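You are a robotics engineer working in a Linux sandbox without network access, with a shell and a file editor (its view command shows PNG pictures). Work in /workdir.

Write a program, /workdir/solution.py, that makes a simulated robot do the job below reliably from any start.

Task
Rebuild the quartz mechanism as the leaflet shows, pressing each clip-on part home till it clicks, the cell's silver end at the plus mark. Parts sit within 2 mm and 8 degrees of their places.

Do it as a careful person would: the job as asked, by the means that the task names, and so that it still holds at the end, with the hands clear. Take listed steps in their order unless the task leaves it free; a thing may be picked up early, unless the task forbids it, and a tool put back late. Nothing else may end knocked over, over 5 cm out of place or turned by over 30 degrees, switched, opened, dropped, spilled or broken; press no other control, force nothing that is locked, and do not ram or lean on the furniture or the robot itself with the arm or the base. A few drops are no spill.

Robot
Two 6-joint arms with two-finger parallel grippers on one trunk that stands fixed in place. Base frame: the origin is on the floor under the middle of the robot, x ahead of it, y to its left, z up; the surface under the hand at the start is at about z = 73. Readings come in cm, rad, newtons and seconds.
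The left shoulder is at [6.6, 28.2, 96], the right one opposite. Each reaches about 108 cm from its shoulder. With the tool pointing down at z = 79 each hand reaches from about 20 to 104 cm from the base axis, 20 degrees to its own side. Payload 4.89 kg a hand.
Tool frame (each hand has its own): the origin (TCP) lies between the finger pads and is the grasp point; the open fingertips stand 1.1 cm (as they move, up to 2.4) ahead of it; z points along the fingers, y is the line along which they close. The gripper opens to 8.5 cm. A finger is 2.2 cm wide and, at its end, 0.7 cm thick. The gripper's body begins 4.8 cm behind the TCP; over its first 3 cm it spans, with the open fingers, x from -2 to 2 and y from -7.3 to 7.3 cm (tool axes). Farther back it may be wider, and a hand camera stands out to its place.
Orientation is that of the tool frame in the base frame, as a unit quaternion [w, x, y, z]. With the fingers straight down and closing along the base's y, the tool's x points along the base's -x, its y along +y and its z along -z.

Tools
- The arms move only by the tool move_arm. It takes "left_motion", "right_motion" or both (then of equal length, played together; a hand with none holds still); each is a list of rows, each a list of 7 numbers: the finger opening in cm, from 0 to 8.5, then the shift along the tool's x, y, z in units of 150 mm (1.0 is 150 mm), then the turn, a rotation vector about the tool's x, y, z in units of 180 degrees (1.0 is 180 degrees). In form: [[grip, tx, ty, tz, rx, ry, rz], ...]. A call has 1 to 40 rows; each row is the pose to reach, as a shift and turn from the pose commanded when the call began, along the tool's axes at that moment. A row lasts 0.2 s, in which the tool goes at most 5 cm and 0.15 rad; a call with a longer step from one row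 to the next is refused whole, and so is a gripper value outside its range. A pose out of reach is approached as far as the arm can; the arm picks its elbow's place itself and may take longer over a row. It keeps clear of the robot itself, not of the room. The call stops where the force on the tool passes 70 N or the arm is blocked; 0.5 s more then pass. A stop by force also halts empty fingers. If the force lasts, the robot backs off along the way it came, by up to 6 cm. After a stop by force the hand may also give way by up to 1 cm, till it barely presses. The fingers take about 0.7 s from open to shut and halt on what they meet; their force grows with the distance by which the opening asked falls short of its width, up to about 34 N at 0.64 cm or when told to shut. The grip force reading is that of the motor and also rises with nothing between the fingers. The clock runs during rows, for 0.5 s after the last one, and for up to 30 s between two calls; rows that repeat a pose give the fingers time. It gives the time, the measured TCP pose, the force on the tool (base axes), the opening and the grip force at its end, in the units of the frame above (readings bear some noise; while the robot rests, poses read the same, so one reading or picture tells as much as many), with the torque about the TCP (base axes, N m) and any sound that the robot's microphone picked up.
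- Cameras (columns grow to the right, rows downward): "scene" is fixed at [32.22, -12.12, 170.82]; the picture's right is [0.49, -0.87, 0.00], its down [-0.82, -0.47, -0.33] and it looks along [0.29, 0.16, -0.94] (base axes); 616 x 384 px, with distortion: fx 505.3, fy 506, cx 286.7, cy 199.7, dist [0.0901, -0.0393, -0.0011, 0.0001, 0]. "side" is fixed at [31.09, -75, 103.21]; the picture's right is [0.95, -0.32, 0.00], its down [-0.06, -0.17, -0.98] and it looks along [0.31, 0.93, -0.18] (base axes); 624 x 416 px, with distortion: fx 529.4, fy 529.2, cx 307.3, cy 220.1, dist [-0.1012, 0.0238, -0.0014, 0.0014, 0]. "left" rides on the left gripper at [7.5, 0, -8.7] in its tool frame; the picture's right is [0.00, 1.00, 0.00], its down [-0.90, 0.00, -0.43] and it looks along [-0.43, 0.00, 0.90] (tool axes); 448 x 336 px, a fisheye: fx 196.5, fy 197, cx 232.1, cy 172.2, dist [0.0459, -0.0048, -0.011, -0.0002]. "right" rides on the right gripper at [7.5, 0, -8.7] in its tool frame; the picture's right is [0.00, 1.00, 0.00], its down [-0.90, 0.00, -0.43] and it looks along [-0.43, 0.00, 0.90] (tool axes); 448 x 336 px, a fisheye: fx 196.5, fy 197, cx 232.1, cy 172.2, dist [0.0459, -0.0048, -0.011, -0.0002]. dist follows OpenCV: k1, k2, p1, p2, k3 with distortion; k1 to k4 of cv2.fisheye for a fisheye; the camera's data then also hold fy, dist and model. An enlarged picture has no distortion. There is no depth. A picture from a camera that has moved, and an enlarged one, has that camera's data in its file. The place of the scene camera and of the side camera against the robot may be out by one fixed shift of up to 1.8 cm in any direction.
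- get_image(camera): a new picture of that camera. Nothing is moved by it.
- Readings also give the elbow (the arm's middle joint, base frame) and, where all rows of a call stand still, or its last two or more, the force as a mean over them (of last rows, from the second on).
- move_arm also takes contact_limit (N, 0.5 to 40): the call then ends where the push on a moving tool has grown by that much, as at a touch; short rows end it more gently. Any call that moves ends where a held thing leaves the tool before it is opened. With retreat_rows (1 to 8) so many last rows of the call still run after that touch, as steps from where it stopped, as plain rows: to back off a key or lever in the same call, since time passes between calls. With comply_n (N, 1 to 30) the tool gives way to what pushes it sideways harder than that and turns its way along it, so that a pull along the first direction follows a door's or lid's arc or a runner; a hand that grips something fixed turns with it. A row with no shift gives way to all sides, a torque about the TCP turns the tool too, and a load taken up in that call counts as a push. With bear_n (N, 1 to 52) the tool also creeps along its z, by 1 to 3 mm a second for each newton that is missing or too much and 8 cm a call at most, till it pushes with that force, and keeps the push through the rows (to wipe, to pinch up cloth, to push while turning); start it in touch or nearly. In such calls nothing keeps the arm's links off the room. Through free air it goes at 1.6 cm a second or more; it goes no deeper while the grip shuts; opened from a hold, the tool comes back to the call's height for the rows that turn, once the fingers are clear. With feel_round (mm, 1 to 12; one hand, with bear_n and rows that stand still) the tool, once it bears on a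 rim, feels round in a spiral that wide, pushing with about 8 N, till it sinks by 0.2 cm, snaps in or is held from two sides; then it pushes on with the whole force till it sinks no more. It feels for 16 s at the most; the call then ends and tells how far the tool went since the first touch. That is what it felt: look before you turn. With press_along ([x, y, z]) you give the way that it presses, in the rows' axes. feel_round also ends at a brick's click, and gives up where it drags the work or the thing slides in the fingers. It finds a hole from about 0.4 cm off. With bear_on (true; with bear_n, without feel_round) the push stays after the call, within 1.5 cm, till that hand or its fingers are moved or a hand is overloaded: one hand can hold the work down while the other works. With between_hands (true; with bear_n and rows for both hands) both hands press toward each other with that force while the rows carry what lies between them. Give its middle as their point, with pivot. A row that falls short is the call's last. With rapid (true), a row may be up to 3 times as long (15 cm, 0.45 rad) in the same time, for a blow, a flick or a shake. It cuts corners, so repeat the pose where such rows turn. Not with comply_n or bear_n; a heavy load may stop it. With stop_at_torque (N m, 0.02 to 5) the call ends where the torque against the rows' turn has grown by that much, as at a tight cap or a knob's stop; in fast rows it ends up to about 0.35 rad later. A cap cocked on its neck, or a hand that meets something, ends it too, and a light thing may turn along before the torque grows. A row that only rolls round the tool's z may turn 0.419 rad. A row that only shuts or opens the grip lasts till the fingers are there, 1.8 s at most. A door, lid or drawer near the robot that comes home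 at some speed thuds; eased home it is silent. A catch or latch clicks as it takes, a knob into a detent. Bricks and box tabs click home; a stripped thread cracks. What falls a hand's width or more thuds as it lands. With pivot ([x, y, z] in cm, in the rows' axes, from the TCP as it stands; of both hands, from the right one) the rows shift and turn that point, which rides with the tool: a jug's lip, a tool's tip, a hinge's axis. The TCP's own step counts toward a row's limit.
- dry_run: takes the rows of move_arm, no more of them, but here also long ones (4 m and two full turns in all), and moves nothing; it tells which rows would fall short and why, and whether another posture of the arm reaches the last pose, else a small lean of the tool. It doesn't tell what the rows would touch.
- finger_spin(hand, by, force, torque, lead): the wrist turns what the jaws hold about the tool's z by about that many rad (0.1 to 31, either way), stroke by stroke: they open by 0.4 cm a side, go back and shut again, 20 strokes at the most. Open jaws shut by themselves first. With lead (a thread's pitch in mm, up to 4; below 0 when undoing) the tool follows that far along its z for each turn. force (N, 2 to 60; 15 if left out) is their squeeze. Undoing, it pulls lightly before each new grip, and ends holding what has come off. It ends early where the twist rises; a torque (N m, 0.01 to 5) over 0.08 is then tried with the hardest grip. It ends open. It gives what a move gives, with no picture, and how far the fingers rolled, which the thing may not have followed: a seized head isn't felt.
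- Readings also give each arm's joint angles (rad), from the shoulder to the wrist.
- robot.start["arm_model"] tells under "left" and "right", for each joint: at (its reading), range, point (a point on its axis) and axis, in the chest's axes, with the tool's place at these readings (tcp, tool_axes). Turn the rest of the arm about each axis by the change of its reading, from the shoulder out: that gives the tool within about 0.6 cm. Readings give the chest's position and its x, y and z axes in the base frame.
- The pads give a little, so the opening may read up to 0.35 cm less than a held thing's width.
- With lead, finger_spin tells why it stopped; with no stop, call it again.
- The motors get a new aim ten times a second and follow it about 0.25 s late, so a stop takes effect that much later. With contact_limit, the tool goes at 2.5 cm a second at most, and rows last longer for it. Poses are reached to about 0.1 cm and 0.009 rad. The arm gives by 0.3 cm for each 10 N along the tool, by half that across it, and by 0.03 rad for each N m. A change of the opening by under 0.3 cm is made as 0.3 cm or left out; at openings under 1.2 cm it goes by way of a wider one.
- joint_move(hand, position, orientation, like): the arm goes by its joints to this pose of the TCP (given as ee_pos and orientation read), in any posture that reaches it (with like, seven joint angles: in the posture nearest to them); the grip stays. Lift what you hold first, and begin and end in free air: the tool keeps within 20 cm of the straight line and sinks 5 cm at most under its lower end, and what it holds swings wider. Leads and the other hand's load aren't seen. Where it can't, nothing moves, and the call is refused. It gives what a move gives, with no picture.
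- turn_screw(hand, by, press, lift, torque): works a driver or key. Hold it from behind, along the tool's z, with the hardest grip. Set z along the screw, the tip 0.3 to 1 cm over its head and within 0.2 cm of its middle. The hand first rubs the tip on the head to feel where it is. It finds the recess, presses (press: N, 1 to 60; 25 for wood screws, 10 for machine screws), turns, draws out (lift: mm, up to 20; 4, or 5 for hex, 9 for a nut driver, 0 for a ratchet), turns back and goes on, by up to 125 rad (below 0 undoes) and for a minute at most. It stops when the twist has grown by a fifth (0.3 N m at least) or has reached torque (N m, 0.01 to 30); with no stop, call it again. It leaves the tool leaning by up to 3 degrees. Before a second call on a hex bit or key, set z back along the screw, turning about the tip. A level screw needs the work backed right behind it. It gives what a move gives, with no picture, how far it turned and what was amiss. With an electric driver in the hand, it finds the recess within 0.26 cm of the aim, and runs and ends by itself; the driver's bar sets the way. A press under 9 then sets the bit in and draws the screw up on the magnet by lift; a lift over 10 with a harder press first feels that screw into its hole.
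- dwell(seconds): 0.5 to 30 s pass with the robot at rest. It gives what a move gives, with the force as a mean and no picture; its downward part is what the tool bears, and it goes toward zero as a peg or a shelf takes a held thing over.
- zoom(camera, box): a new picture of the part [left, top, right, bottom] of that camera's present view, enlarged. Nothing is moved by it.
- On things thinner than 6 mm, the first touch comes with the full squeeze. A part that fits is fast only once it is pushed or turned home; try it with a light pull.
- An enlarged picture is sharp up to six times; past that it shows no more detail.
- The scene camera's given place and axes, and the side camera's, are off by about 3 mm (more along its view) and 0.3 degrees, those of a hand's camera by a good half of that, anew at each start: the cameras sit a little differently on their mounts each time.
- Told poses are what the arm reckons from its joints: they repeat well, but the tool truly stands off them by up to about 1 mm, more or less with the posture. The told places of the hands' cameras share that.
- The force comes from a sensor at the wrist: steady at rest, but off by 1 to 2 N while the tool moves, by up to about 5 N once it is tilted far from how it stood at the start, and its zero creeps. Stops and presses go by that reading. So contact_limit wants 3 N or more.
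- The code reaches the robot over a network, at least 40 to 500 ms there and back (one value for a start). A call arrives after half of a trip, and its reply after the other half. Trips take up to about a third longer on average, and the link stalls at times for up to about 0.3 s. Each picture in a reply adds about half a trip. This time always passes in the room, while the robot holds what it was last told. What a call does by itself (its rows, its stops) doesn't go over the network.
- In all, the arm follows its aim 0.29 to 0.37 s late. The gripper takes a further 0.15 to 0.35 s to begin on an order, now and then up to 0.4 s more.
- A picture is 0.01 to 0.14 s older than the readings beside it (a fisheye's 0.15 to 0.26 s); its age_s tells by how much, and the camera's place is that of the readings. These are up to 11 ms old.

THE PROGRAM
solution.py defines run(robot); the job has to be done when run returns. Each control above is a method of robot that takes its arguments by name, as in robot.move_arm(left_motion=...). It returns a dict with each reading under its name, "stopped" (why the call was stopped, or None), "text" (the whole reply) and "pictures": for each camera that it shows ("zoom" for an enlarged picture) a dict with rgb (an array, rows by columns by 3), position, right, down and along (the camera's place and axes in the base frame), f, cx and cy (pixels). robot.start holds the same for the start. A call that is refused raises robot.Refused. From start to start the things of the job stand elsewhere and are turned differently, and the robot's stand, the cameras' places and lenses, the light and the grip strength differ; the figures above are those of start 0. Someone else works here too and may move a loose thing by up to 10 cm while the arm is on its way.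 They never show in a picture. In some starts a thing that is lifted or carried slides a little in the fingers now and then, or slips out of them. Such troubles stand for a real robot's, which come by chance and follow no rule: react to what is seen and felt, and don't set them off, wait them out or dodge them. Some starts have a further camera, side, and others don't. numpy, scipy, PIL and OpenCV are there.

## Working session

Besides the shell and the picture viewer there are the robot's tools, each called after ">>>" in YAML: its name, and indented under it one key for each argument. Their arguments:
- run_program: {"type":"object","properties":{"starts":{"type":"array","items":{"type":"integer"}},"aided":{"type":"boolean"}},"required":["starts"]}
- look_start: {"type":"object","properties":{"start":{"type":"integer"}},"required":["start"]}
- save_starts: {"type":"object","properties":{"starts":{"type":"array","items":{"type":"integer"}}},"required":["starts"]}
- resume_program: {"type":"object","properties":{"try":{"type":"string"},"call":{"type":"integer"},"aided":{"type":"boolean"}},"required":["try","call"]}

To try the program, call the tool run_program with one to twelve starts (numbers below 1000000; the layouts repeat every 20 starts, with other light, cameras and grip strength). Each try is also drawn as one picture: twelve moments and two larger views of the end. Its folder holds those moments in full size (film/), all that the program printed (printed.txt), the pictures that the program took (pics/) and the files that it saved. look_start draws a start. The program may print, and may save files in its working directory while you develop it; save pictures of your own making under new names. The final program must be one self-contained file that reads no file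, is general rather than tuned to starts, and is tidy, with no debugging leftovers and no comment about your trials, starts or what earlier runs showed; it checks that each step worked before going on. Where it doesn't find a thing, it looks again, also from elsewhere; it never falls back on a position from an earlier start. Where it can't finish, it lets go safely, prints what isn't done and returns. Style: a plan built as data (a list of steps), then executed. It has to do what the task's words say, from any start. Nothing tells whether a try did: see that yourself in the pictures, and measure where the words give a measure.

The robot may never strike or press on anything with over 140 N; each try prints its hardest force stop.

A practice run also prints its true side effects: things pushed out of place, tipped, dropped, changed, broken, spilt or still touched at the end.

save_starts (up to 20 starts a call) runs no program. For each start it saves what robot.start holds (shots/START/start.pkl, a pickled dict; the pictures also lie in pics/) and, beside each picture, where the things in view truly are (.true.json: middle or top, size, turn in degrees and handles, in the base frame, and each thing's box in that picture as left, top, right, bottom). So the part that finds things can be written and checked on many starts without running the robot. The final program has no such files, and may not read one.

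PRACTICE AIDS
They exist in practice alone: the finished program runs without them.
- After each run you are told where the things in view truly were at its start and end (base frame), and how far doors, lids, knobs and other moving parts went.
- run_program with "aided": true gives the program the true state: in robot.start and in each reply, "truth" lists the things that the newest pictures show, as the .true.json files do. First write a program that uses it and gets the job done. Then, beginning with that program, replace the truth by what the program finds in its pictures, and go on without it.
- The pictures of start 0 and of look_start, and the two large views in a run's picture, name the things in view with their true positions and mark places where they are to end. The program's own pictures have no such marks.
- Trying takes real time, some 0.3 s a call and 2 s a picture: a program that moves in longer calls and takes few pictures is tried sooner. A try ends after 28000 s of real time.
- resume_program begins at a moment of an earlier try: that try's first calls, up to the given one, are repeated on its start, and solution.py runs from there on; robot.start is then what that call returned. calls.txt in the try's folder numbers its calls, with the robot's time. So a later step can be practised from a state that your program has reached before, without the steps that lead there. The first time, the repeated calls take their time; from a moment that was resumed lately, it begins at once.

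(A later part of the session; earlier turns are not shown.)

```bash
cd /workdir; cat src/i_work.py
```

```text
# ---------------------------------------------------------------- the work

TRAVEL, LOOKOUT = 83.4, 109.0
OVER_GEARS = 1.4  # the fingertips keep so far over the housing's floor when they set a gear in
FEELING = [(0, 0)] * 2 + [far * np.array(way) for far in (0.08, 0.16) for way in ((1, 0), (-1, 0), (0, 1), (0, -1))]


class Workshop:
    """The steps of the job. Each raises Trouble if it did not work."""

    def __init__(self, robot):
        self.hands = [Hand(robot, side) for side in ("right", "left")]
        self.scene, self.hand = Scene(), None
        self.held = self.grasp = self.home = self.backing = None
        self.before = self.source = self.astray = self.laid = None
        self.failed, self.strikes = [], 0

    # ---- getting about

    def travel(self, hand, goal, **options):
        """To a pose from above, keeping low and going round the leaflet."""
        start, end = above(hand.aim, TRAVEL), above(goal, TRAVEL)
        leaflet, back = self.scene.leaflet(), -self.scene.where["leaflet"][:3, 1]
        if clearance(leaflet, goal, 0, options.get("grip", hand.gap)) < 0.3:
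            raise Trouble("there is no room beside the leaflet")
        needed = min(2.5, *(clearance(leaflet, T, 0, 8.5) - 0.2 for T in (start, end)))
        detours = [[twist(far * back) @ T for T in ends]
                   for far in (6, 12, 20) for ends in ([start], [end], [start, end])]
        for detour in ([], *detours, [above(start, LOOKOUT), above(end, LOOKOUT)]):
            route = [start, *detour, end]
            if all(clearance(leaflet, T, 0, 8.5) > needed
                   for a, b in zip(route, route[1:]) for T in hand.line(a, b, 2.0)):
                break
        hand.go(*route, goal, step=2.0 if hand.grip == 0 else 4.5, **options)

    def park(self, hand):
        self.travel(hand, pose(42, 42 * hand.sign, 103, np.pi))

    def choose_hand(self, name):
        """Takes the arm that has to stretch least; the other one gets out of its way."""
        others = ["housing"] + ["parts board"] * (name in PROPPED and self.astray is not None)
        places = [self.scene.where[thing][:2, 3] for thing in (name, *others)]

        def stretch(hand):
            across = max(-hand.sign * places[0][1] - 20, 0)
            return max(norm(place - hand.pivot) for place in places) + 20 * across - 4 * (hand is self.hand)

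        return self.switch_to(min(self.hands, key=stretch))

    def switch_to(self, hand):
        if self.hand not in (None, hand):
            self.park(self.hand)
        self.hand = hand
        return hand

    def clear_hands(self, _=None):
        self.switch_to(None)

    # ---- looking round

    def check_cameras(self, _):
        for hand in self.hands:
            for x in (49.5, 45, 54, 41):
                hand.go(above(hand.aim, LOOKOUT), pose(x, 4 + 20 * hand.sign, LOOKOUT, np.pi), grip=2.0, rest=3)
                if hand.calibrate():
                    break

    def survey(self, wanted=None):
        """Looks over the whole bench, and again from elsewhere if something is missing."""
        self.clear_hands()
        for ahead, aside in ((0, 0), (-4, 7), (3, -5)):
            cameras = [], []
            for hand, views in zip(self.hands, cameras):
                y = 4 + hand.sign * (20 + aside)
                for x in (49.5 + ahead, 75 + ahead):
                    hand.go(above(hand.aim, LOOKOUT), pose(x, y, LOOKOUT, np.pi), grip=8.5, rest=4)
                    views += [hand.look((x + dx, y + dy, TABLE), 13.5) for dx in (-12.5, 8.5) for dy in (-11.5, 11.5)]
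                hand.go(pose(42, 42 * hand.sign, LOOKOUT, np.pi))
            missing = self.scene.read_plan(TablePlan(*cameras))
            missing = [name for name in missing if name == wanted or name not in PARTS]
            if not missing:
                return
        raise Trouble("not found: " + ", ".join(missing))

    def locate_housing(self, _):
        hand, housing = self.choose_hand("housing"), self.scene.where["housing"]
        self.travel(hand, housing @ hand_at(tips(0, 0, 7.5, -90), 8.5), grip=8.5, rest=3)
        self.scene.measure_housing([hand.look(housing[:3, 3], 8)])

    def overlook(self, hand, point):
        """One wide view of the bench from over a point."""
        self.travel(hand, pose(*point[:2], LOOKOUT, np.pi), grip=8.5, rest=4)
        return hand.look((*point[:2], TABLE), 27)

    # ---- taking a part

    def usual_grasp(self, name):
        """The best grasp from straight above for a part that waits in its place, and the room it leaves."""
        part, T, hand = PARTS[name], self.scene.where[name], self.hand
        turns = np.radians(range(0, 360, 10)) - yaw_of(T) if part.teeth is not None else [0]
        grips = [hand_at(pose(yaw=turn) @ grip, part.width) for grip in usual_grips(name) for turn in turns]
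        T = T if name == "red cell" else pose(*T[:3, 3], yaw_of(T))
        near, leaflet = self.scene.obstacles(name, self.scene.board_of.get(name)), self.scene.leaflet()
        near, pull = near[norm(near[:, :2] - T[:2, 3], axis=1) < 12], self.scene.way_off_cover(name)
        found = []
        for grip, opening in product(grips, (min(part.width + more, 8.5) for more in (1.0, 0.6))):
            P = T @ grip
            room = min(clearance(near, P, part.width, opening), clearance(leaflet, P, 0, 3) - 1, 0.6)
            wrist, firmness = abs(hand.twist_of(P)), 2 * abs(P[:3, 1] @ pull) - P[2, 3]
            merit = min(room, 4 * room - 0.6) + 0.4 * opening + firmness - 0.1 * wrist - 5 * (wrist > 2.85)
            found.append((Grasp(merit, P, inv(grip), part.width, opening, UP), room))
        return max(found, key=lambda pair: pair[0].merit)

    def planned_grasp(self, name):
        scene = self.scene
        return choose_grasp(name, scene.where[name], scene.surroundings(name), self.hand, self.failed)

    def sight(self, name):
        """Notes how the bench looks, goes over a part and measures it; surveys the bench again if it is gone."""
        scene = self.scene
        for _ in range(3):
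            if name in scene.where:
                hand, midway = self.choose_hand(name), (scene.middle(name) + scene.middle("housing")) / 2
                self.before = hand, midway, self.overlook(hand, midway)
                for higher in (0, 1.5):
                    hover = above(pose(z=2.5) @ self.usual_grasp(name)[0].pose, TABLE + 7.6)
                    self.travel(hand, pose(z=higher) @ hover, grip=8.5 if PARTS[name].width > 2 else 3.0, rest=3)
                    if scene.measure(name, hand.look(scene.middle(name), radius_of(name) + 1.5 + higher)):
                        self.source, self.failed = scene.where[name], []
                        grasp, room = self.usual_grasp(name)
                        return room < 0.05 and self.planned_grasp(name) or grasp
                scene.doubt(name)
            self.survey(name)
        raise Trouble(f"the {name} is not to be found")

    def track_down(self, name):
        """Finds a part that has gone astray, by what has changed on the bench, and measures how it lies."""
        scene, (hand, midway, before), size = self.scene, self.before, ball_of(name)[1]
        changes, found = Changes(before, self.overlook(self.switch_to(hand), midway)), []
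        changes.forget(cloud_of(name, self.source))
        places, hints = [*changes.places(size, self.astray), self.astray], [self.source, scene.seat(name)]
        if self.laid is not None:
            places, hints, self.laid = [self.astray, *places[:-1]], [self.laid], None
        for place in places:
            scene.where[name] = twist(place)
            views = self.close_views(self.choose_hand(name), place, size + 2)
            if len(views) > 1:
                T, support = locate(name, views, place, changes, hints)
                found.append(Fit(scene.settled(name, T, views), support * (0.6 + 0.4 * changes.share(cloud_of(name, T)))))
                if found[-1].support > SEEN + 0.05:
                    break
        if not found or best_of(found).support < SEEN - 0.05:
            del scene.where[name]
            self.astray = None if name in MARKS else self.astray
            raise Trouble(f"the {name} is not to be found")
        scene.where[name], self.astray = best_of(found).pose, carry(best_of(found).pose, ball_of(name)[0])
        return self.planned_grasp(name)

    def close_views(self, hand, point, radius):
        """Views of a place from three sides."""
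        views = []
        for heading in np.radians([130, 180, 230, 270, 90]):
            T = pose(*point[:2], TABLE + 9.8, heading)
            if len(views) < 3 and hand.reaches(T) and clearance(self.scene.leaflet(), T, 0, 8.5) > 0.5:
                self.travel(hand, T, grip=8.5, rest=3)
                views.append(hand.look(point, radius))
        return views

    def take(self, name):
        """A part that can't be gripped for fitting as it lies is first drawn clear or laid upright on bare wood."""
        for _ in range(6):
            if self.held is None:
                grasp = self.sight(name) if self.astray is None else self.track_down(name)
                if not grasp:
                    self.draw_clear(name)
                    continue
                self.pick(name, grasp)
            if self.grasp.usual:
                return
            self.lay_down(name)
        raise Trouble(f"the {name} does not come to lie so that it can be fitted")

    def draw_clear(self, name):
        """Shut fingers press lightly on a part and draw it along."""
        hand, scene = self.hand, self.scene
        drag = choose_drag(name, scene.where[name], scene.surroundings(name), hand)
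        if not drag:
            raise Trouble(f"there is no room to take the {name}")
        touch, shift = drag
        self.travel(hand, above(touch, TABLE + 8), grip=0)
        hand.lower(pose(z=1) @ touch)
        hand.settle(pose(z=1) @ touch, 0.1)
        hand.lower(pose(z=-0.5) @ touch, 3.0)
        pressed = pose(z=-0.12) @ hand.aim
        hand.send([pressed] * 2)
        hand.lower(twist(shift) @ pressed, 12.0)
        self.astray = self.astray + (hand.at - touch)[:3, 3]
        hand.rise(3.0)

    def reach_for(self, name, grasp):
        """Brings the open fingers round a part."""
        hand, P, way = self.hand, grasp.pose, grasp.way
        hover, ready = twist(max((TABLE + 7.6 - P[2, 3]) / way[2], 2.5) * way) @ P, twist(1.3 * way) @ P
        if norm(untwist(inv(hand.aim) @ hover) / (12, 12, 12, 1, 1, 1)) > 0.3:
            self.travel(hand, hover)
        hand.go(hover, grip=grasp.opening)
        if hover[2, 3] - ready[2, 3] > 1.6 and hand.lower(ready):
            raise Trouble(f"the way down to the {name} is blocked")
        hand.settle(ready, 0.1)
        touched = hand.lower(P)
        if touched and hand.at[2, 3] > P[2, 3] + 0.2:
            raise Trouble(f"the fingers met something over the {name}")
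        if grasp.grounded:
            if touched or hand.lower(pose(z=-0.35) @ P, 3.0):
                hand.bear(CORNER_FORCE if abs(P[2, 0]) > CORNER_PITCH else 4.0)
        elif abs(hand.at[2, 3] - P[2, 3]) > 0.08:
            hand.send([pose(z=np.clip(P[2, 3] - hand.at[2, 3], -0.2, 0.2)) @ hand.aim] * 2)

    def pick(self, name, grasp):
        part, hand, scene = PARTS[name], self.hand, self.scene
        self.astray, self.grasp, self.strikes = scene.middle(name), grasp, 0
        self.failed.append(grasp)
        self.reach_for(name, grasp)
        hand.fingers(0)
        if not hand.holds(grasp.width):
            raise Trouble(f"the fingers missed the {name}")
        held = twist(carry(inv(hand.at), grasp.pose[:3, 3]) * (1, 0, 1)) @ grasp.held
        if grasp.erects:
            hand.let_go()
            higher = pose(z=max(hand_at(held @ part.grip, part.width)[2, 3], 0))
            hand.settle(higher @ hand.at, step=0.3)
            hand.fingers(0)
            held = inv(higher) @ held
        self.draw_off_cover(name)
        self.held, hand.clicked = held @ part.hang if grasp.usual else held, False
        hand.rise(2.5)
        self.check_hold(name)
        self.stand_back()
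        scene.board_of.pop(name, None)
        del scene.where[name]

    def props(self, name, lean):
        """The hand's poses that leave a flat plate on its block, or a slot plate against the edge of the board."""
        board, P = self.scene.where["parts board"], lean @ self.held
        if name in SLOTS:
            foot, base = pose(*P[:2, 3], 0, np.arctan2(P[1, 2], P[0, 2])), SHAPES["parts board"][0]
            places = [pose(*corner, 0, np.arctan2(side[0], -side[1])) @ pose(-0.45, -along)
                      for corner, side in zip(base.outline, base.sides) for along in np.arange(2.5, norm(side) - 2)]
        else:
            foot, middle = pose(*P[:2, 3], 0, np.arctan2(-P[0, 1], P[1, 1])), PARTS[name].push[:3, 3]
            places = [pose(*BOARDS["parts board"][name]) @ about(middle, turn * UP) for turn in (0, np.pi)]
        return [board @ place @ inv(foot) @ lean for place in places]

    def lay_down(self, name):
        """Props the held part up for a new grip, or lays it on bare wood as upright as the hand can lean."""
        hand, scene, (_, midway, _), (middle, size) = self.hand, self.scene, self.before, ball_of(name)
        _, lean, propped = laying(name, self.held, self.grasp.width)
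        things = np.vstack([scene.obstacles(name), scene.leaflet()])

        def fits(T):
            return hand.reaches(T) and clearance(things, T, self.grasp.width, self.grasp.width + 1.2) > 0

        def merit(T):
            spot = carry(T @ self.held, middle)
            free = min(norm(clutter[:, :2] - spot[:2], axis=1).min() - size, 4 if poses else 7)
            far = norm(spot[:2] - midway[:2]) + 2 * max(norm(spot[:2] - hand.pivot) - 72, 0)
            return free + 3 * min(clearance(clutter, T, 0, 8.5), 2) - 0.1 * far

        poses = [T for T in self.props(name, lean) if fits(T)] if propped else []
        clutter = (things[np.abs(things[:, 2] - TABLE - 1) > 0.01] if poses else things)[::3]
        if poses:
            T = max(poses, key=merit) if name in SLOTS else poses[0]
        else:
            lean = twist(-carry(lean @ self.held, middle) * (1, 1, 0)) @ lean
            spots = [spot for spot in midway + lattice((-24, 24), (-24, 24), (0, 0), step=3)
                     if spot[0] > 38 and hand.sign * spot[1] > -12 and scene.on_bench(spot)]
            T = max(filter(hand.reaches, (pose(x, y, TABLE, heading) @ lean for x, y, _ in spots
                                          for heading in np.radians([90, 135, 180, 225, 270]))), key=merit)
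        self.travel(hand, pose(z=2.2) @ T)
        hand.settle(pose(z=0.8) @ T, 0.1)
        hand.lower(T, 3.0)
        self.laid, self.held = hand.at @ self.held, None
        self.astray = carry(self.laid, middle)
        hand.fingers(min(hand.gap + 1.2, 8.5))
        hand.go(pose(z=0.1) @ hand.aim @ pose(z=2), hand.aim @ pose(z=6), step=1.0)

    def draw_off_cover(self, name):
        """A part may be caught on the loose cover; the other hand keeps that on the bench."""
        hand, way = self.hand, self.scene.way_off_cover(name)
        if way.any():
            corners = carry(self.scene.where["smoky cover"], list(product((-3.8, 3.8), (-1.6, 1.6), [2.1])))
            self.hold_down(min(corners, key=lambda corner: corner @ way + hand.sign * corner[1]), 1.1)
            hand.go(twist(2.6 * way) @ hand.aim, step=0.2)
            if norm(hand.force[:2]) > 4:
                raise Trouble(f"the {name} is caught on the cover")

    def check_hold(self, name):
        if not self.hand.holds(self.grasp.width):
            raise Trouble(f"the {name} is not in the fingers")

    def look_in_hand(self, name):
        self.check_hold(name)
        hand = self.hand
        view = hand.look(carry(hand.at @ self.held, (0, 0, 0.4)), radius_of(name) + 1.5)
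        return view, self.scene.measure_held(name, hand, self.held, view)

    def over_bare_wood(self, name):
        """A pose near the housing in which the camera sees nothing else behind the held part."""
        hand, housing = self.hand, self.scene.where["housing"]
        T = above(self.seated_hand(name, housing), TRAVEL)
        eye, middle = (T @ hand.mount)[:3, 3], carry(T @ self.held, (0, 0, 0.6))
        leaflet, enough = self.scene.leaflet(), 1.2 * radius_of(name) + 1.6
        clutter = np.vstack([self.scene.obstacles(name), leaflet[leaflet[:, 2] < middle[2]]])
        shrink = (middle[2] - eye[2]) / (clutter[:, 2:] - eye[2])

        def merit(shift):
            room = norm(eye + (clutter - shift - eye) * shrink - middle, axis=1).min()
            return min(room, enough) - 0.04 * norm(shift) - 0.03 * norm(T[:3, 3] + shift - hand.at[:3, 3])

        shifts = [housing[:3, :3] @ shift for shift in product(range(-16, 17), range(-13, 5), [0])]
        for spot in (twist(shift) @ T for shift in sorted(shifts, key=merit, reverse=True)):
            within_reach = norm(spot[:2, 3] - hand.pivot) < 84 and hand.sign * spot[1, 3] > -20
            if within_reach and clearance(leaflet, spot, 0, 8.5) > 2.5:
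                return spot
        return T

    def examine(self, name):
        """Measures how the part sits in the fingers."""
        self.travel(self.hand, self.over_bare_wood(name), rest=3)
        _, found = self.look_in_hand(name)
        if found.support < SEEN - 0.1:
            raise Trouble(f"the {name} is not to be seen in the fingers")
        self.held = found.pose

    # ---- fitting it

    def seated_hand(self, name, housing):
        """The hand's pose when the part that it holds is home."""
        part, held = PARTS[name], self.held
        if part.teeth is not None:
            held = held @ pose(yaw=-yaw_of(held) - yaw_of(part.grip))
        return housing @ part.seat @ inv(held)

    def line_up(self, name):
        """Brings the part just over its seat. If it seems to have slid on the way, it is examined anew."""
        part, hand, scene = PARTS[name], self.hand, self.scene
        hover = max(part.entry + 0.5, {"stator plate": 2.6, "rotor": 2.6, "smoky cover": 3.2}.get(name, 0))
        for again in (True, False):
            self.travel(hand, pose(z=hover) @ self.seated_hand(name, scene.where["housing"]), rest=3)
            view, found = self.look_in_hand(name)
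            if not again or norm((found.pose - self.held)[:3, 3]) < 0.1:
                break
            self.examine(name)
        views = [hand.look(scene.where["housing"][:3, 3], 7.5), view]
        self.home = self.seated_hand(name, scene.measure_housing(views, [(SHAPES[name], hand.at @ self.held)]))
        ready = pose(z=part.entry + 0.25) @ self.home
        if hover > part.entry + 0.8:
            hand.go(above(self.home, hand.aim[2, 3]))
            if hand.lower(ready):
                raise Trouble(f"the way down is blocked for the {name}")
        hand.settle(ready, 0.07)

    def insert(self, name):
        """Sets the part on its pins or into its slot, feeling round the place that the camera gives."""
        part, hand, home = PARTS[name], self.hand, self.home
        drop = part.drop
        if name in ARBORS:
            drop = max(drop, self.scene.where["housing"][2, 3] + OVER_GEARS + tip_depth(hand.gap) - home[2, 3])
        deepest = max(part.entry - 0.45, drop - 0.08)
        heights = [*part.entry + np.array([0.25, 0.25, 0.05, -0.1]), part.entry / 2 + deepest / 2, deepest, deepest]
        for x, y in FEELING:
            hand.send([twist(home[:3, :3] @ (x, y, 0) + (0, 0, height)) @ home for height in heights])
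            self.check_hold(name)
            if hand.clicked or hand.at[2, 3] - home[2, 3] < max(part.entry - 0.17, drop + 0.13):
                break
            hand.send([pose(z=part.entry + 0.25 - deepest) @ hand.aim])
        else:
            raise Trouble(f"the {name} does not go in")
        end = twist((*(0.012 * hand.force[:2]), drop - deepest)) @ hand.aim
        if end[2, 3] < hand.aim[2, 3] - 0.3:
            hand.lower(end, 8.0)
        else:
            hand.send([end] * 2)

    def back_up(self, name):
        """The housing is held down by its cover."""
        self.hold_down(carry(self.scene.where["housing"], (3 * self.hand.sign, -3, 2.5)), 0.25)

    def hold_down(self, point, depth):
        """The other hand, leaning to its own side, presses on the cover at this point."""
        other = next(hand for hand in self.hands if hand is not self.hand)
        touch = hand_at(tips(*point, 180, roll=35 * other.sign), 0)
        other.go(pose(z=3.4) @ touch @ pose(z=15), grip=0)
        self.backing = other
        other.go(pose(z=1.4) @ touch, step=2.5, rest=1)
        if not other.lower(pose(z=-0.3) @ touch):
            raise Trouble("the other hand does not feel the cover")
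        pressing = other.line(other.aim, pose(z=-depth) @ other.aim, 0.25)
        other.send(pressing + pressing[-1:] * 2)

    def stand_back(self, _=None):
        if self.backing:
            other, self.backing = self.backing, None
            lifted = pose(z=other.at[2, 3] - other.aim[2, 3] + 1.3) @ other.aim
            other.go(lifted, lifted @ pose(z=15))
            self.park(other)

    def press_held(self, name):
        """A thin part is kept in the fingers till it has clicked."""
        hand = self.hand
        hand.press(22 if name in SLOTS else 24)
        if name in SLOTS and not hand.clicked and hand.at[2, 3] > self.home[2, 3] + 0.22:
            raise Trouble(f"the {name} did not go home")

    def release(self, name):
        self.hand.let_go()
        self.held, self.scene.where[name] = None, self.scene.seat(name)
        self.astray = self.scene.middle(name)
        self.hand.rise(3.0)

    def press_home(self, name):
        """If it has not clicked yet, shut fingers press on its middle."""
        hand = self.hand
        if not hand.clicked:
            touch = self.scene.seat(name) @ hand_at(PARTS[name].push, 0)
            hand.go(above(hand.aim, touch[2, 3] + 3), pose(z=3) @ touch, grip=0)
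            hand.settle(pose(z=1) @ touch)
            hand.lower(pose(z=-0.3) @ touch)
            hand.press(44)
            hand.rise(3.0)
        if not hand.clicked:
            raise Trouble(f"the {name} did not click")

    def inspect(self, name):
        hand, seat = self.hand, self.scene.seat(name)
        hand.go(hand.aim, grip=8.5, rest=4)
        seen = self.scene.is_seated(name, hand.look(carry(seat, (0, 0, 0.4)), radius_of(name) + 1.5))
        if not (seen or hand.clicked):
            raise Trouble(f"the {name} is not in its seat")
        self.scene.placed.append(name)
        self.astray = None

    # ---- after trouble

    def recover(self, name):
        """Lifts the hands clear. A part that is not properly held is let go; a grip that keeps failing is given up."""
        self.stand_back()
        hand = self.hand
        if self.held is not None:
            self.astray, self.strikes = carry(hand.at @ self.held, ball_of(name)[0]), self.strikes + 1
            self.grasp = self.grasp._replace(usual=self.grasp.usual and self.strikes < 3)
            self.held = self.held if hand.holds(self.grasp.width) else None
        if hand:
            if self.held is None and hand.grip == 0:
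                hand.let_go()
            hand.rise(max(TRAVEL - hand.aim[2, 3], 1.0), rest=1)

    def put_back(self, name):
        if self.held is not None:
            self.lay_down(name)
```

```bash
cd /workdir; cat src/g_seeing.py
```

```text
# ---------------------------------------------------------------- where everything is

SEEN, SURE = 0.4, 0.55


def hole_contrast(view, cover):
    """How much the place of the cover's hole differs, all round, from the plastic beside it."""
    rings = np.array([[ring_edge(*COVER_HOLE, r, 2.05, r * np.pi / 8)[:, :3] for r in radii]
                      for radii in ((0.08, 0.14, 0.2), (0.39, 0.45, 0.51))])
    contrasts = []
    for shift in product((-0.08, 0, 0.08), (-0.08, 0, 0.08), [0]):
        inner, outer = (np.log(view.sample(pixels).mean(axis=0) + 4)
                        for pixels in view.project(carry(cover, rings + shift)))
        contrasts.append(np.percentile(norm(inner - outer, axis=1), 30))
    return max(contrasts)


class Changes:
    """What differs between two views from the same place."""

    def __init__(self, before, after):
        pixels = np.dstack(np.meshgrid(*map(np.arange, after.size)))
        old = np.log(before.sample(before.project(after.on_level(pixels, np.array([0, 0, TABLE + 1])))).clip(0) + 12)
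        new = np.log(after.smooth + 12)
        new -= cv2.medianBlur(cv2.resize(new - old, (16, 16), interpolation=cv2.INTER_AREA), 5).mean(axis=(0, 1))
        beyond = np.maximum(new - cv2.dilate(old, np.ones((3, 3))), cv2.erode(old, np.ones((3, 3))) - new)
        self.view, self.image = after, np.clip((norm(beyond.clip(0), axis=2) - 0.05) / 0.15, 0, 1)
        self.image[pixels[..., 1] > after.finger_row] = 0

    def forget(self, points):
        """Makes less of the change where these points are seen."""
        hull = cv2.convexHull(np.round(self.view.project(points)).astype(np.int32))
        region = cv2.dilate(cv2.fillConvexPoly(np.zeros_like(self.image), hull, 1), np.ones((7, 7)))
        self.image *= 1 - 0.8 * region

    def share(self, points):
        """The share of these points that are seen changed."""
        column, row = np.round(self.view.project(points).clip(0, self.view.size - 1)).astype(int).T
        return cv2.dilate(self.image, np.ones((3, 3)))[row, column].mean()

    def places(self, size, near):
        """The places where most has changed over a stretch of this size; nearness to a point counts too."""
        view, found = self.view, []
        scale = view.f / (view.eye[2] - TABLE)
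        plan = view.on_level(np.dstack(np.meshgrid(*map(np.arange, view.size))), np.array([0, 0, TABLE + 1.2]))
        score = cv2.GaussianBlur(self.image, (0, 0), 0.6 * size * scale) / (1 + (norm(plan - near, axis=2) / 20) ** 2)
        while len(found) < 3 and score.max() > 0.02:
            found.append(plan[np.unravel_index(score.argmax(), score.shape)])
            score[norm(plan - found[-1], axis=2) < 1.5 * size + 1] = 0
        return found


def red_end(view, cell):
    """How much redder the cell is at its minus end than at its plus end."""
    ends = np.array([lattice((x - 0.3, x + 0.3), (0, 0), (0.72, 0.72), step=0.1) for x in (-1.9, 1.9)])
    minus, plus = np.log(view.sample(view.project(carry(cell, ends))).mean(axis=1).clip(0) + 4) @ (1, -1, 0)
    return minus - plus


TELLTALES = {"smoky cover": hole_contrast, "red cell": red_end}


def at_rest(name, T):
    """The pose, tipped onto the side of the part's hull that lies under its middle."""
    points = cloud_of(name, T)
    middle, sides = points.mean(axis=0), ConvexHull(points).equations
    under = sides[np.argmax(sides[:, 2] / (sides[:, :3] @ middle + sides[:, 3]))]
    return plumbed(T, -under[:3], middle)


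def locate(name, views, around, changes, hints):
    """The pose of a part that may lie any way up, about a place in plan or at one of the hinted poses."""
    shape, (middle, size) = ALL_ROUND[name], ball_of(name)
    rough, fine = ([view.shrunk(min(pixels * norm(view.eye - around) / view.f / size, 1)) for view in views]
                   for pixels in (24, 60))

    def refine(T, pictures):
        return fit(shape, T, pictures, [0.5] * 3 + [0.3] * 3, reaches=(4, 3, 3, 2, 2, 1.5), frame=T @ twist(middle))

    def evidence(found, pictures):
        T, points = found.pose, cloud_of(name, found.pose)
        seen = sum(len(apart(view.outline(shape, T, spacing=2), carry(inv(T), view.eye), size / 12))
                   for view in pictures)
        likely = (0.5 + changes.share(points)) * (1.1 if T[2, 2] > 0.95 else 1) * (points[:, 2].min() > TABLE - 0.5)
        return max(found.support - 0.35, 0.01) * seen * likely

    span, starts = np.arange(-1, 1, size / (16 + 8 * size)) * (1 + size / 2), []
    for low in (TABLE, TABLE + 2.3):
        places = np.array(list(product(around[0] + span, around[1] + span, np.arange(low, low + 2.3, size / 12))))
        count = 8000 if PARTS[name].teeth is None else 1200
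        starts += [start.pose for start in search_all_round(shape, middle, size, rough, places, count)[:40]]
    starts += [T for T in hints if norm(carry(T, middle)[:2] - around[:2]) < 1 + size]
    likely = sorted((refine(T, rough) for T in starts), key=lambda found: -evidence(found, rough))
    flips = [about(middle, np.pi * axis) for axis in np.vstack([np.zeros(3), np.eye(3)])]
    free = [refine(refine(found.pose @ flip, rough).pose, fine) for found in likely[:8] for flip in flips]
    resting = [fit(shape, at_rest(name, T), fine, [0.5] * 3 + [0, 0, 0.3], frame=twist(carry(T, middle)))
               for T, support in free if support > best_of(free).support - 0.35]
    T, support = max(free + [Fit(T, support + 0.05) for T, support in resting], key=lambda found: evidence(found, fine))
    if name in ("hanger plate", "smoky cover") and T[2, 2] < 0:
        T = T @ flips[2]
    if name in TELLTALES:
        T = max((T, T @ flips[3]), key=lambda P: sum(TELLTALES[name](view, P) for view in views))
    return Fit(T, support)


class Scene:
    """The poses of the things, and the ways to measure them in pictures."""

    def __init__(self):
        self.where, self.placed, self.in_vain = {}, [], []
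        self.board_of = {name: board for board, names in BOARDS.items() for name in names}

    def seat(self, name):
        return self.where["housing"] @ PARTS[name].seat

    def middle(self, name):
        return carry(self.where[name], (0, 0, 0.6))

    def on_bench(self, point):
        """Whether a point lies well within the bench's top."""
        place = carry(inv(self.where["housing"]), point)[:2]
        return ((place > BENCH.min(axis=0) + 8) & (place < BENCH.max(axis=0) - 8)).all()

    def built(self):
        """What stands in the housing and may hide something."""
        return [(SHAPES[name], self.seat(name)) for name in self.placed if name != "smoky cover"]

    def obstacles(self, *left_out):
        """Points on all that stands on the bench."""
        return np.vstack([cloud(SHAPES[name], T) for name, T in self.where.items()
                          if name not in (*left_out, "leaflet")])

    def surroundings(self, name):
        """Points on the table and on all other things: close together near a part, sparser farther off."""
        middle, size = ball_of(name)
        x, y, _ = carry(self.where[name], middle)
        found = []
        for step, reach in ((0.12, size + 2.5), (0.8, 25)):
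            table = lattice((x - reach, x + reach), (y - reach, y + reach), (TABLE, TABLE), step=step)
            points = np.vstack([table, *(surface(SHAPES[other], T, 0.8 if other == "leaflet" else step)
                                         for other, T in self.where.items() if other != name)])
            points = points[norm(points[:, :2] - (x, y), axis=1) < reach]
            found.append(points[np.unique(np.round(1.5 * points / step), axis=0, return_index=True)[1]])
        return np.vstack(found)

    def leaflet(self):
        return cloud(SHAPES["leaflet"], self.where["leaflet"], 0.8)

    def set_board(self, board, T):
        self.where[board] = T
        for name, home in self.board_of.items():
            if home == board:
                self.where[name] = T @ pose(*BOARDS[board][name])

    def read_plan(self, plan):
        """Finds all that is still to be fitted. Gives the names of what it does not find."""
        for name in ("housing", "leaflet"):
            if name not in self.where:
                found = plan.find(MARKS[name])[0]
                if found.support < 0.35:
                    return [name]
                height = TABLE + FLOOR_HEIGHT * (name == "housing")
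                self.where[name] = pose(*found.pose[:2, 3], height, yaw_of(found.pose))
        plan.keep_to(BENCH, self.where["housing"])
        plan.erase([JIG[0].outline, oblong(-1.5, 1.5, 4, 7.9 if "hanger plate" in self.placed else 5.9)],
                   self.where["housing"])
        plan.erase([oblong(-25, 25, 0, 40)], self.where["leaflet"])
        missing = []
        for board in BOARDS:
            names = [name for name, home in self.board_of.items() if home == board]
            mark = board_mark(board, names)
            if mark.patches:
                found = plan.find(mark)[0]
                if found.support > 0.3:
                    self.set_board(board, found.pose)
                elif board not in self.where:
                    missing.append(board)
                    continue
            slots = [SLOTS[name][0].outline + BOARDS[board][name][:2] for name in names if name in SLOTS]
            plan.erase([outline for _, outline in mark.patches] + slots, self.where[board])
        for name in dict.fromkeys([*LOOSE, *PARTS]):
            if name not in self.placed and name not in self.board_of:
                found = self.likeliest(name, plan)
                if found.support < 0.12:
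                    missing.append(name)
                    self.where.pop(name, None)
                else:
                    self.where[name] = found.pose
                    if name == "smoky cover":
                        self.where[name] = min(self.rests(name), key=lambda T: T[2, 3])
                    plan.erase([outline for _, outline in MARKS[name].patches], found.pose)
        return missing

    def likeliest(self, name, plan):
        """Where a loose part matches best by tint and by outline; places tried in vain count less."""
        found = [Fit(None, 0.0)]
        for T, score in plan.find(MARKS[name], 4) if name in MARKS else []:
            if score > 0.2:
                score *= plan.likeness(SHAPES[name], T) * 0.7 ** self.times_in_vain(name, T[:2, 3])
                found.append(Fit(T, score))
        return best_of(found)

    def doubt(self, name):
        """A part was not found where it was thought to be."""
        at = self.where[name][:2, 3]
        if name in MARKS and self.times_in_vain(name, at):
            self.board_of.pop(name, None)
        self.in_vain.append((name, at))

    def times_in_vain(self, name, at):
        return sum(other == name and norm(place - at) < 1.5 for other, place in self.in_vain)

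    def rests(self, name):
        """The ways in which a part may lie about where it was last seen."""
        T = self.where[name]
        if name in self.board_of or T[2, 3] > TABLE and self.inside("housing", T, 0, JIG[1]):
            return [T]
        T, edge, heights = pose(*T[:2, 3], TABLE, yaw_of(T)), 2.8 if name == "red cell" else 1.2, {0.0}
        for other in (*BOARDS, "smoky cover"):
            if other in self.where and other not in (name, *self.placed) and self.inside(other, T, edge):
                feet = [self.where[other]] if other in BOARDS else self.rests(other)
                heights |= {foot[2, 3] - TABLE + SHAPES[other][0].z1 for foot in feet}
                heights -= {0.0} if self.inside(other, T, -edge) else set()
        for board, places in BOARDS.items():
            if name in places and norm(carry(self.where[board], places[name])[:2] - T[:2, 3]) < 1.5:
                heights.add(places[name][2])
        rests = [pose(z=height) @ T for height in heights]
        if name == "red cell" and len(heights) > 1:
            rests += [T @ twist((0, 0, 0.55), (0, lean, 0)) for lean in (-0.22, 0.22)]
        return rests

    def settled(self, name, T, views):
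        """The pose, moved along the line of sight onto the top that the part all but touches."""
        lowest = min(cloud_of(name, T), key=lambda point: point[2])
        blocks = [("housing", JIG[0]), ("housing", JIG[1]), *((board, SHAPES[board][0]) for board in BOARDS)]
        tops = [self.where[other][2, 3] + block.z1 for other, block in blocks
                if self.inside(other, twist(lowest), 0.3, block)]
        gap = min(lowest[2] - np.array([TABLE, *tops]), key=abs)
        sight = np.mean([view.eye for view in views], axis=0) - lowest
        return twist(-gap * sight / sight[2]) @ T if abs(gap) < 0.4 else T

    def way_off_cover(self, name):
        """The way that leads a loose part off the loose cover; zero if the two are apart."""
        cover, T = "smoky cover", self.where[name]
        loose = set(self.where) - {*self.placed, *self.board_of}
        if name != cover and {name, cover} <= loose and self.inside(cover, T, radius_of(name)):
            return unit((T - self.where[cover])[:3, 3] * (1, 1, 0))
        return np.zeros(3)

    def inside(self, other, T, margin, block=None):
        half = (block or SHAPES[other][0]).outline.max(axis=0)
        return (np.abs(carry(inv(self.where[other]), T[:3, 3])[:2]) < half + margin).all()

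    def measure(self, name, view):
        """Measures a part where it waits. Tells whether it is there."""
        shape, before = SHAPES[name], self.where[name]
        if name in SLOTS:
            found = self.measure_in_slot(name, view)
        else:
            play = [0.3, 0.3, 0.06, 0.002, 0.03 if name == "red cell" else 0.002, 0.1]
            for radius, widest in ((1.0, 8), (2.5, 20)):
                turns = [0] if PARTS[name].teeth is not None else np.radians(range(-widest, widest + 1, 4))
                starts = [P @ pose(yaw=turn) for T in self.rests(name) for P in phases(name, T) for turn in turns]
                found = best_of(fit(shape, start.pose, [view], play)
                                for start in search(shape, starts, view, radius)[:3])
                if found.support > SURE:
                    break
        if found.support < (SEEN if name in self.board_of else SURE):
            return False
        T = found.pose
        if name == "smoky cover":
            T = max((T, T @ pose(yaw=np.pi)), key=lambda P: hole_contrast(view, P))
        if name in self.board_of:
            board, turn = self.board_of[name], wrap(yaw_of(T) - yaw_of(before)) * (radius_of(name) > 1.8)
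            self.set_board(board, pose(*T[:2, 3], 0, turn) @ pose(*-before[:2, 3]) @ self.where[board])
        self.where[name] = T
        return True

    def measure_in_slot(self, name, view):
        """A thin part leans in its slot. Gives the pose in which it would stand upright there."""
        plate, axis = SHAPES[name][0], np.array([1, 0, 0] if name == "circuit card" else [0, 1, 0])
        starts = [self.where[name] @ pose(yaw=turn) for turn in np.radians([-4, 0, 4])]
        shapes = [[*SLOTS[name], Turned(plate, about((0, 0, 0.33), axis * lean))] for lean in (-0.09, 0, 0.09)]
        return best_of(fit(shape, search(shape, starts, view, 0.9)[0].pose, [view], [0.3, 0.3, 0.04, 0, 0, 0.05])
                       for shape in shapes)

    def measure_held(self, name, hand, held, view):
        """Fits a part in the hand's frame; it may have slid since it was last seen there."""
        shape, pads = SHAPES[name], hand.at @ pose(z=0.2 - tip_depth(hand.gap))
        starts, roll, spin, enough = [hand.at @ held], 0.003, 0.05 if PARTS[name].teeth else 0.01, 0.85
        if PARTS[name].teeth is not None:
            starts = [search(shape, phases(name, starts[0]), view, 0.25)[0].pose]
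        elif "contact" in name:
            starts = [starts[0] @ about((0, 0, 1.55), (0, turn, 0)) for turn in (-0.08, -0.04, 0, 0.04, 0.08)]
            shape, roll, enough = CONTACT_FOOT, 0.03, SEEN
        near = best_of(fit(shape, T, [view], [0.1, 0.05, 0.03, roll, 0.02, spin], frame=pads) for T in starts)
        if near.support > enough:
            return Fit(inv(hand.at) @ near.pose, near.support)
        swivels = name == "bridge plate"
        slides = product((0, -0.25, -0.5), (-12, -6, 0, 6, 12), (-8, -4, 0, 4, 8) if swivels else [0])
        starts = [P for down, pitch, turn in slides for P in phases(
            name, pads @ twist((0, 0, down), np.radians([0, pitch, turn])) @ inv(pads) @ near.pose)]
        play = [0.3, 0.05, 0.3, 0.03 if swivels else roll, 0.15, 0.1 if swivels else spin]
        slid = best_of(fit(shape, start.pose, [view], play, prior=near.pose, frame=pads)
                       for start in search(shape, starts, view, 0.6)[:2])
        found = slid if slid.support > near.support + 0.15 else near
        return Fit(inv(hand.at) @ found.pose, found.support)

    def measure_housing(self, views, shades=()):
        """Measures the housing on its jig, looking farther if it is not where it was."""
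        before, shades = self.where["housing"], [*self.built(), *shades]
        for radius, turns in ((0.35, [0]), (1.2, range(-8, 9, 2))):
            start = search(HOUSING, [before @ pose(yaw=np.radians(turn)) for turn in turns], views[0], radius, shades)
            found = fit(HOUSING, start[0].pose, views, [0.1, 0.1, 0.05, 0.002, 0.002, 0.01], shades,
                        reaches=(8, 6, 4, 3, 2, 2))
            if found.support > SEEN:
                self.where["housing"] = pose(*found.pose[:2, 3], TABLE + FLOOR_HEIGHT, yaw_of(found.pose))
                return pose(*found.pose[:3, 3], yaw_of(found.pose))
        raise Trouble("the housing is not to be seen")

    def is_seated(self, name, view):
        shape, seat = SHAPES[name], self.seat(name)
        shades = [*self.built(), (HOUSING, self.where["housing"])]
        start = search(shape, phases(name, seat), view, 0.15, shades)[0].pose
        found = fit(shape, start, [view], [0.1, 0.1, 0.05, 0.01, 0.01, 0.05], shades)
        return found.support > SEEN - 0.1 and norm(found.pose[:3, 3] - seat[:3, 3]) < 0.3
```

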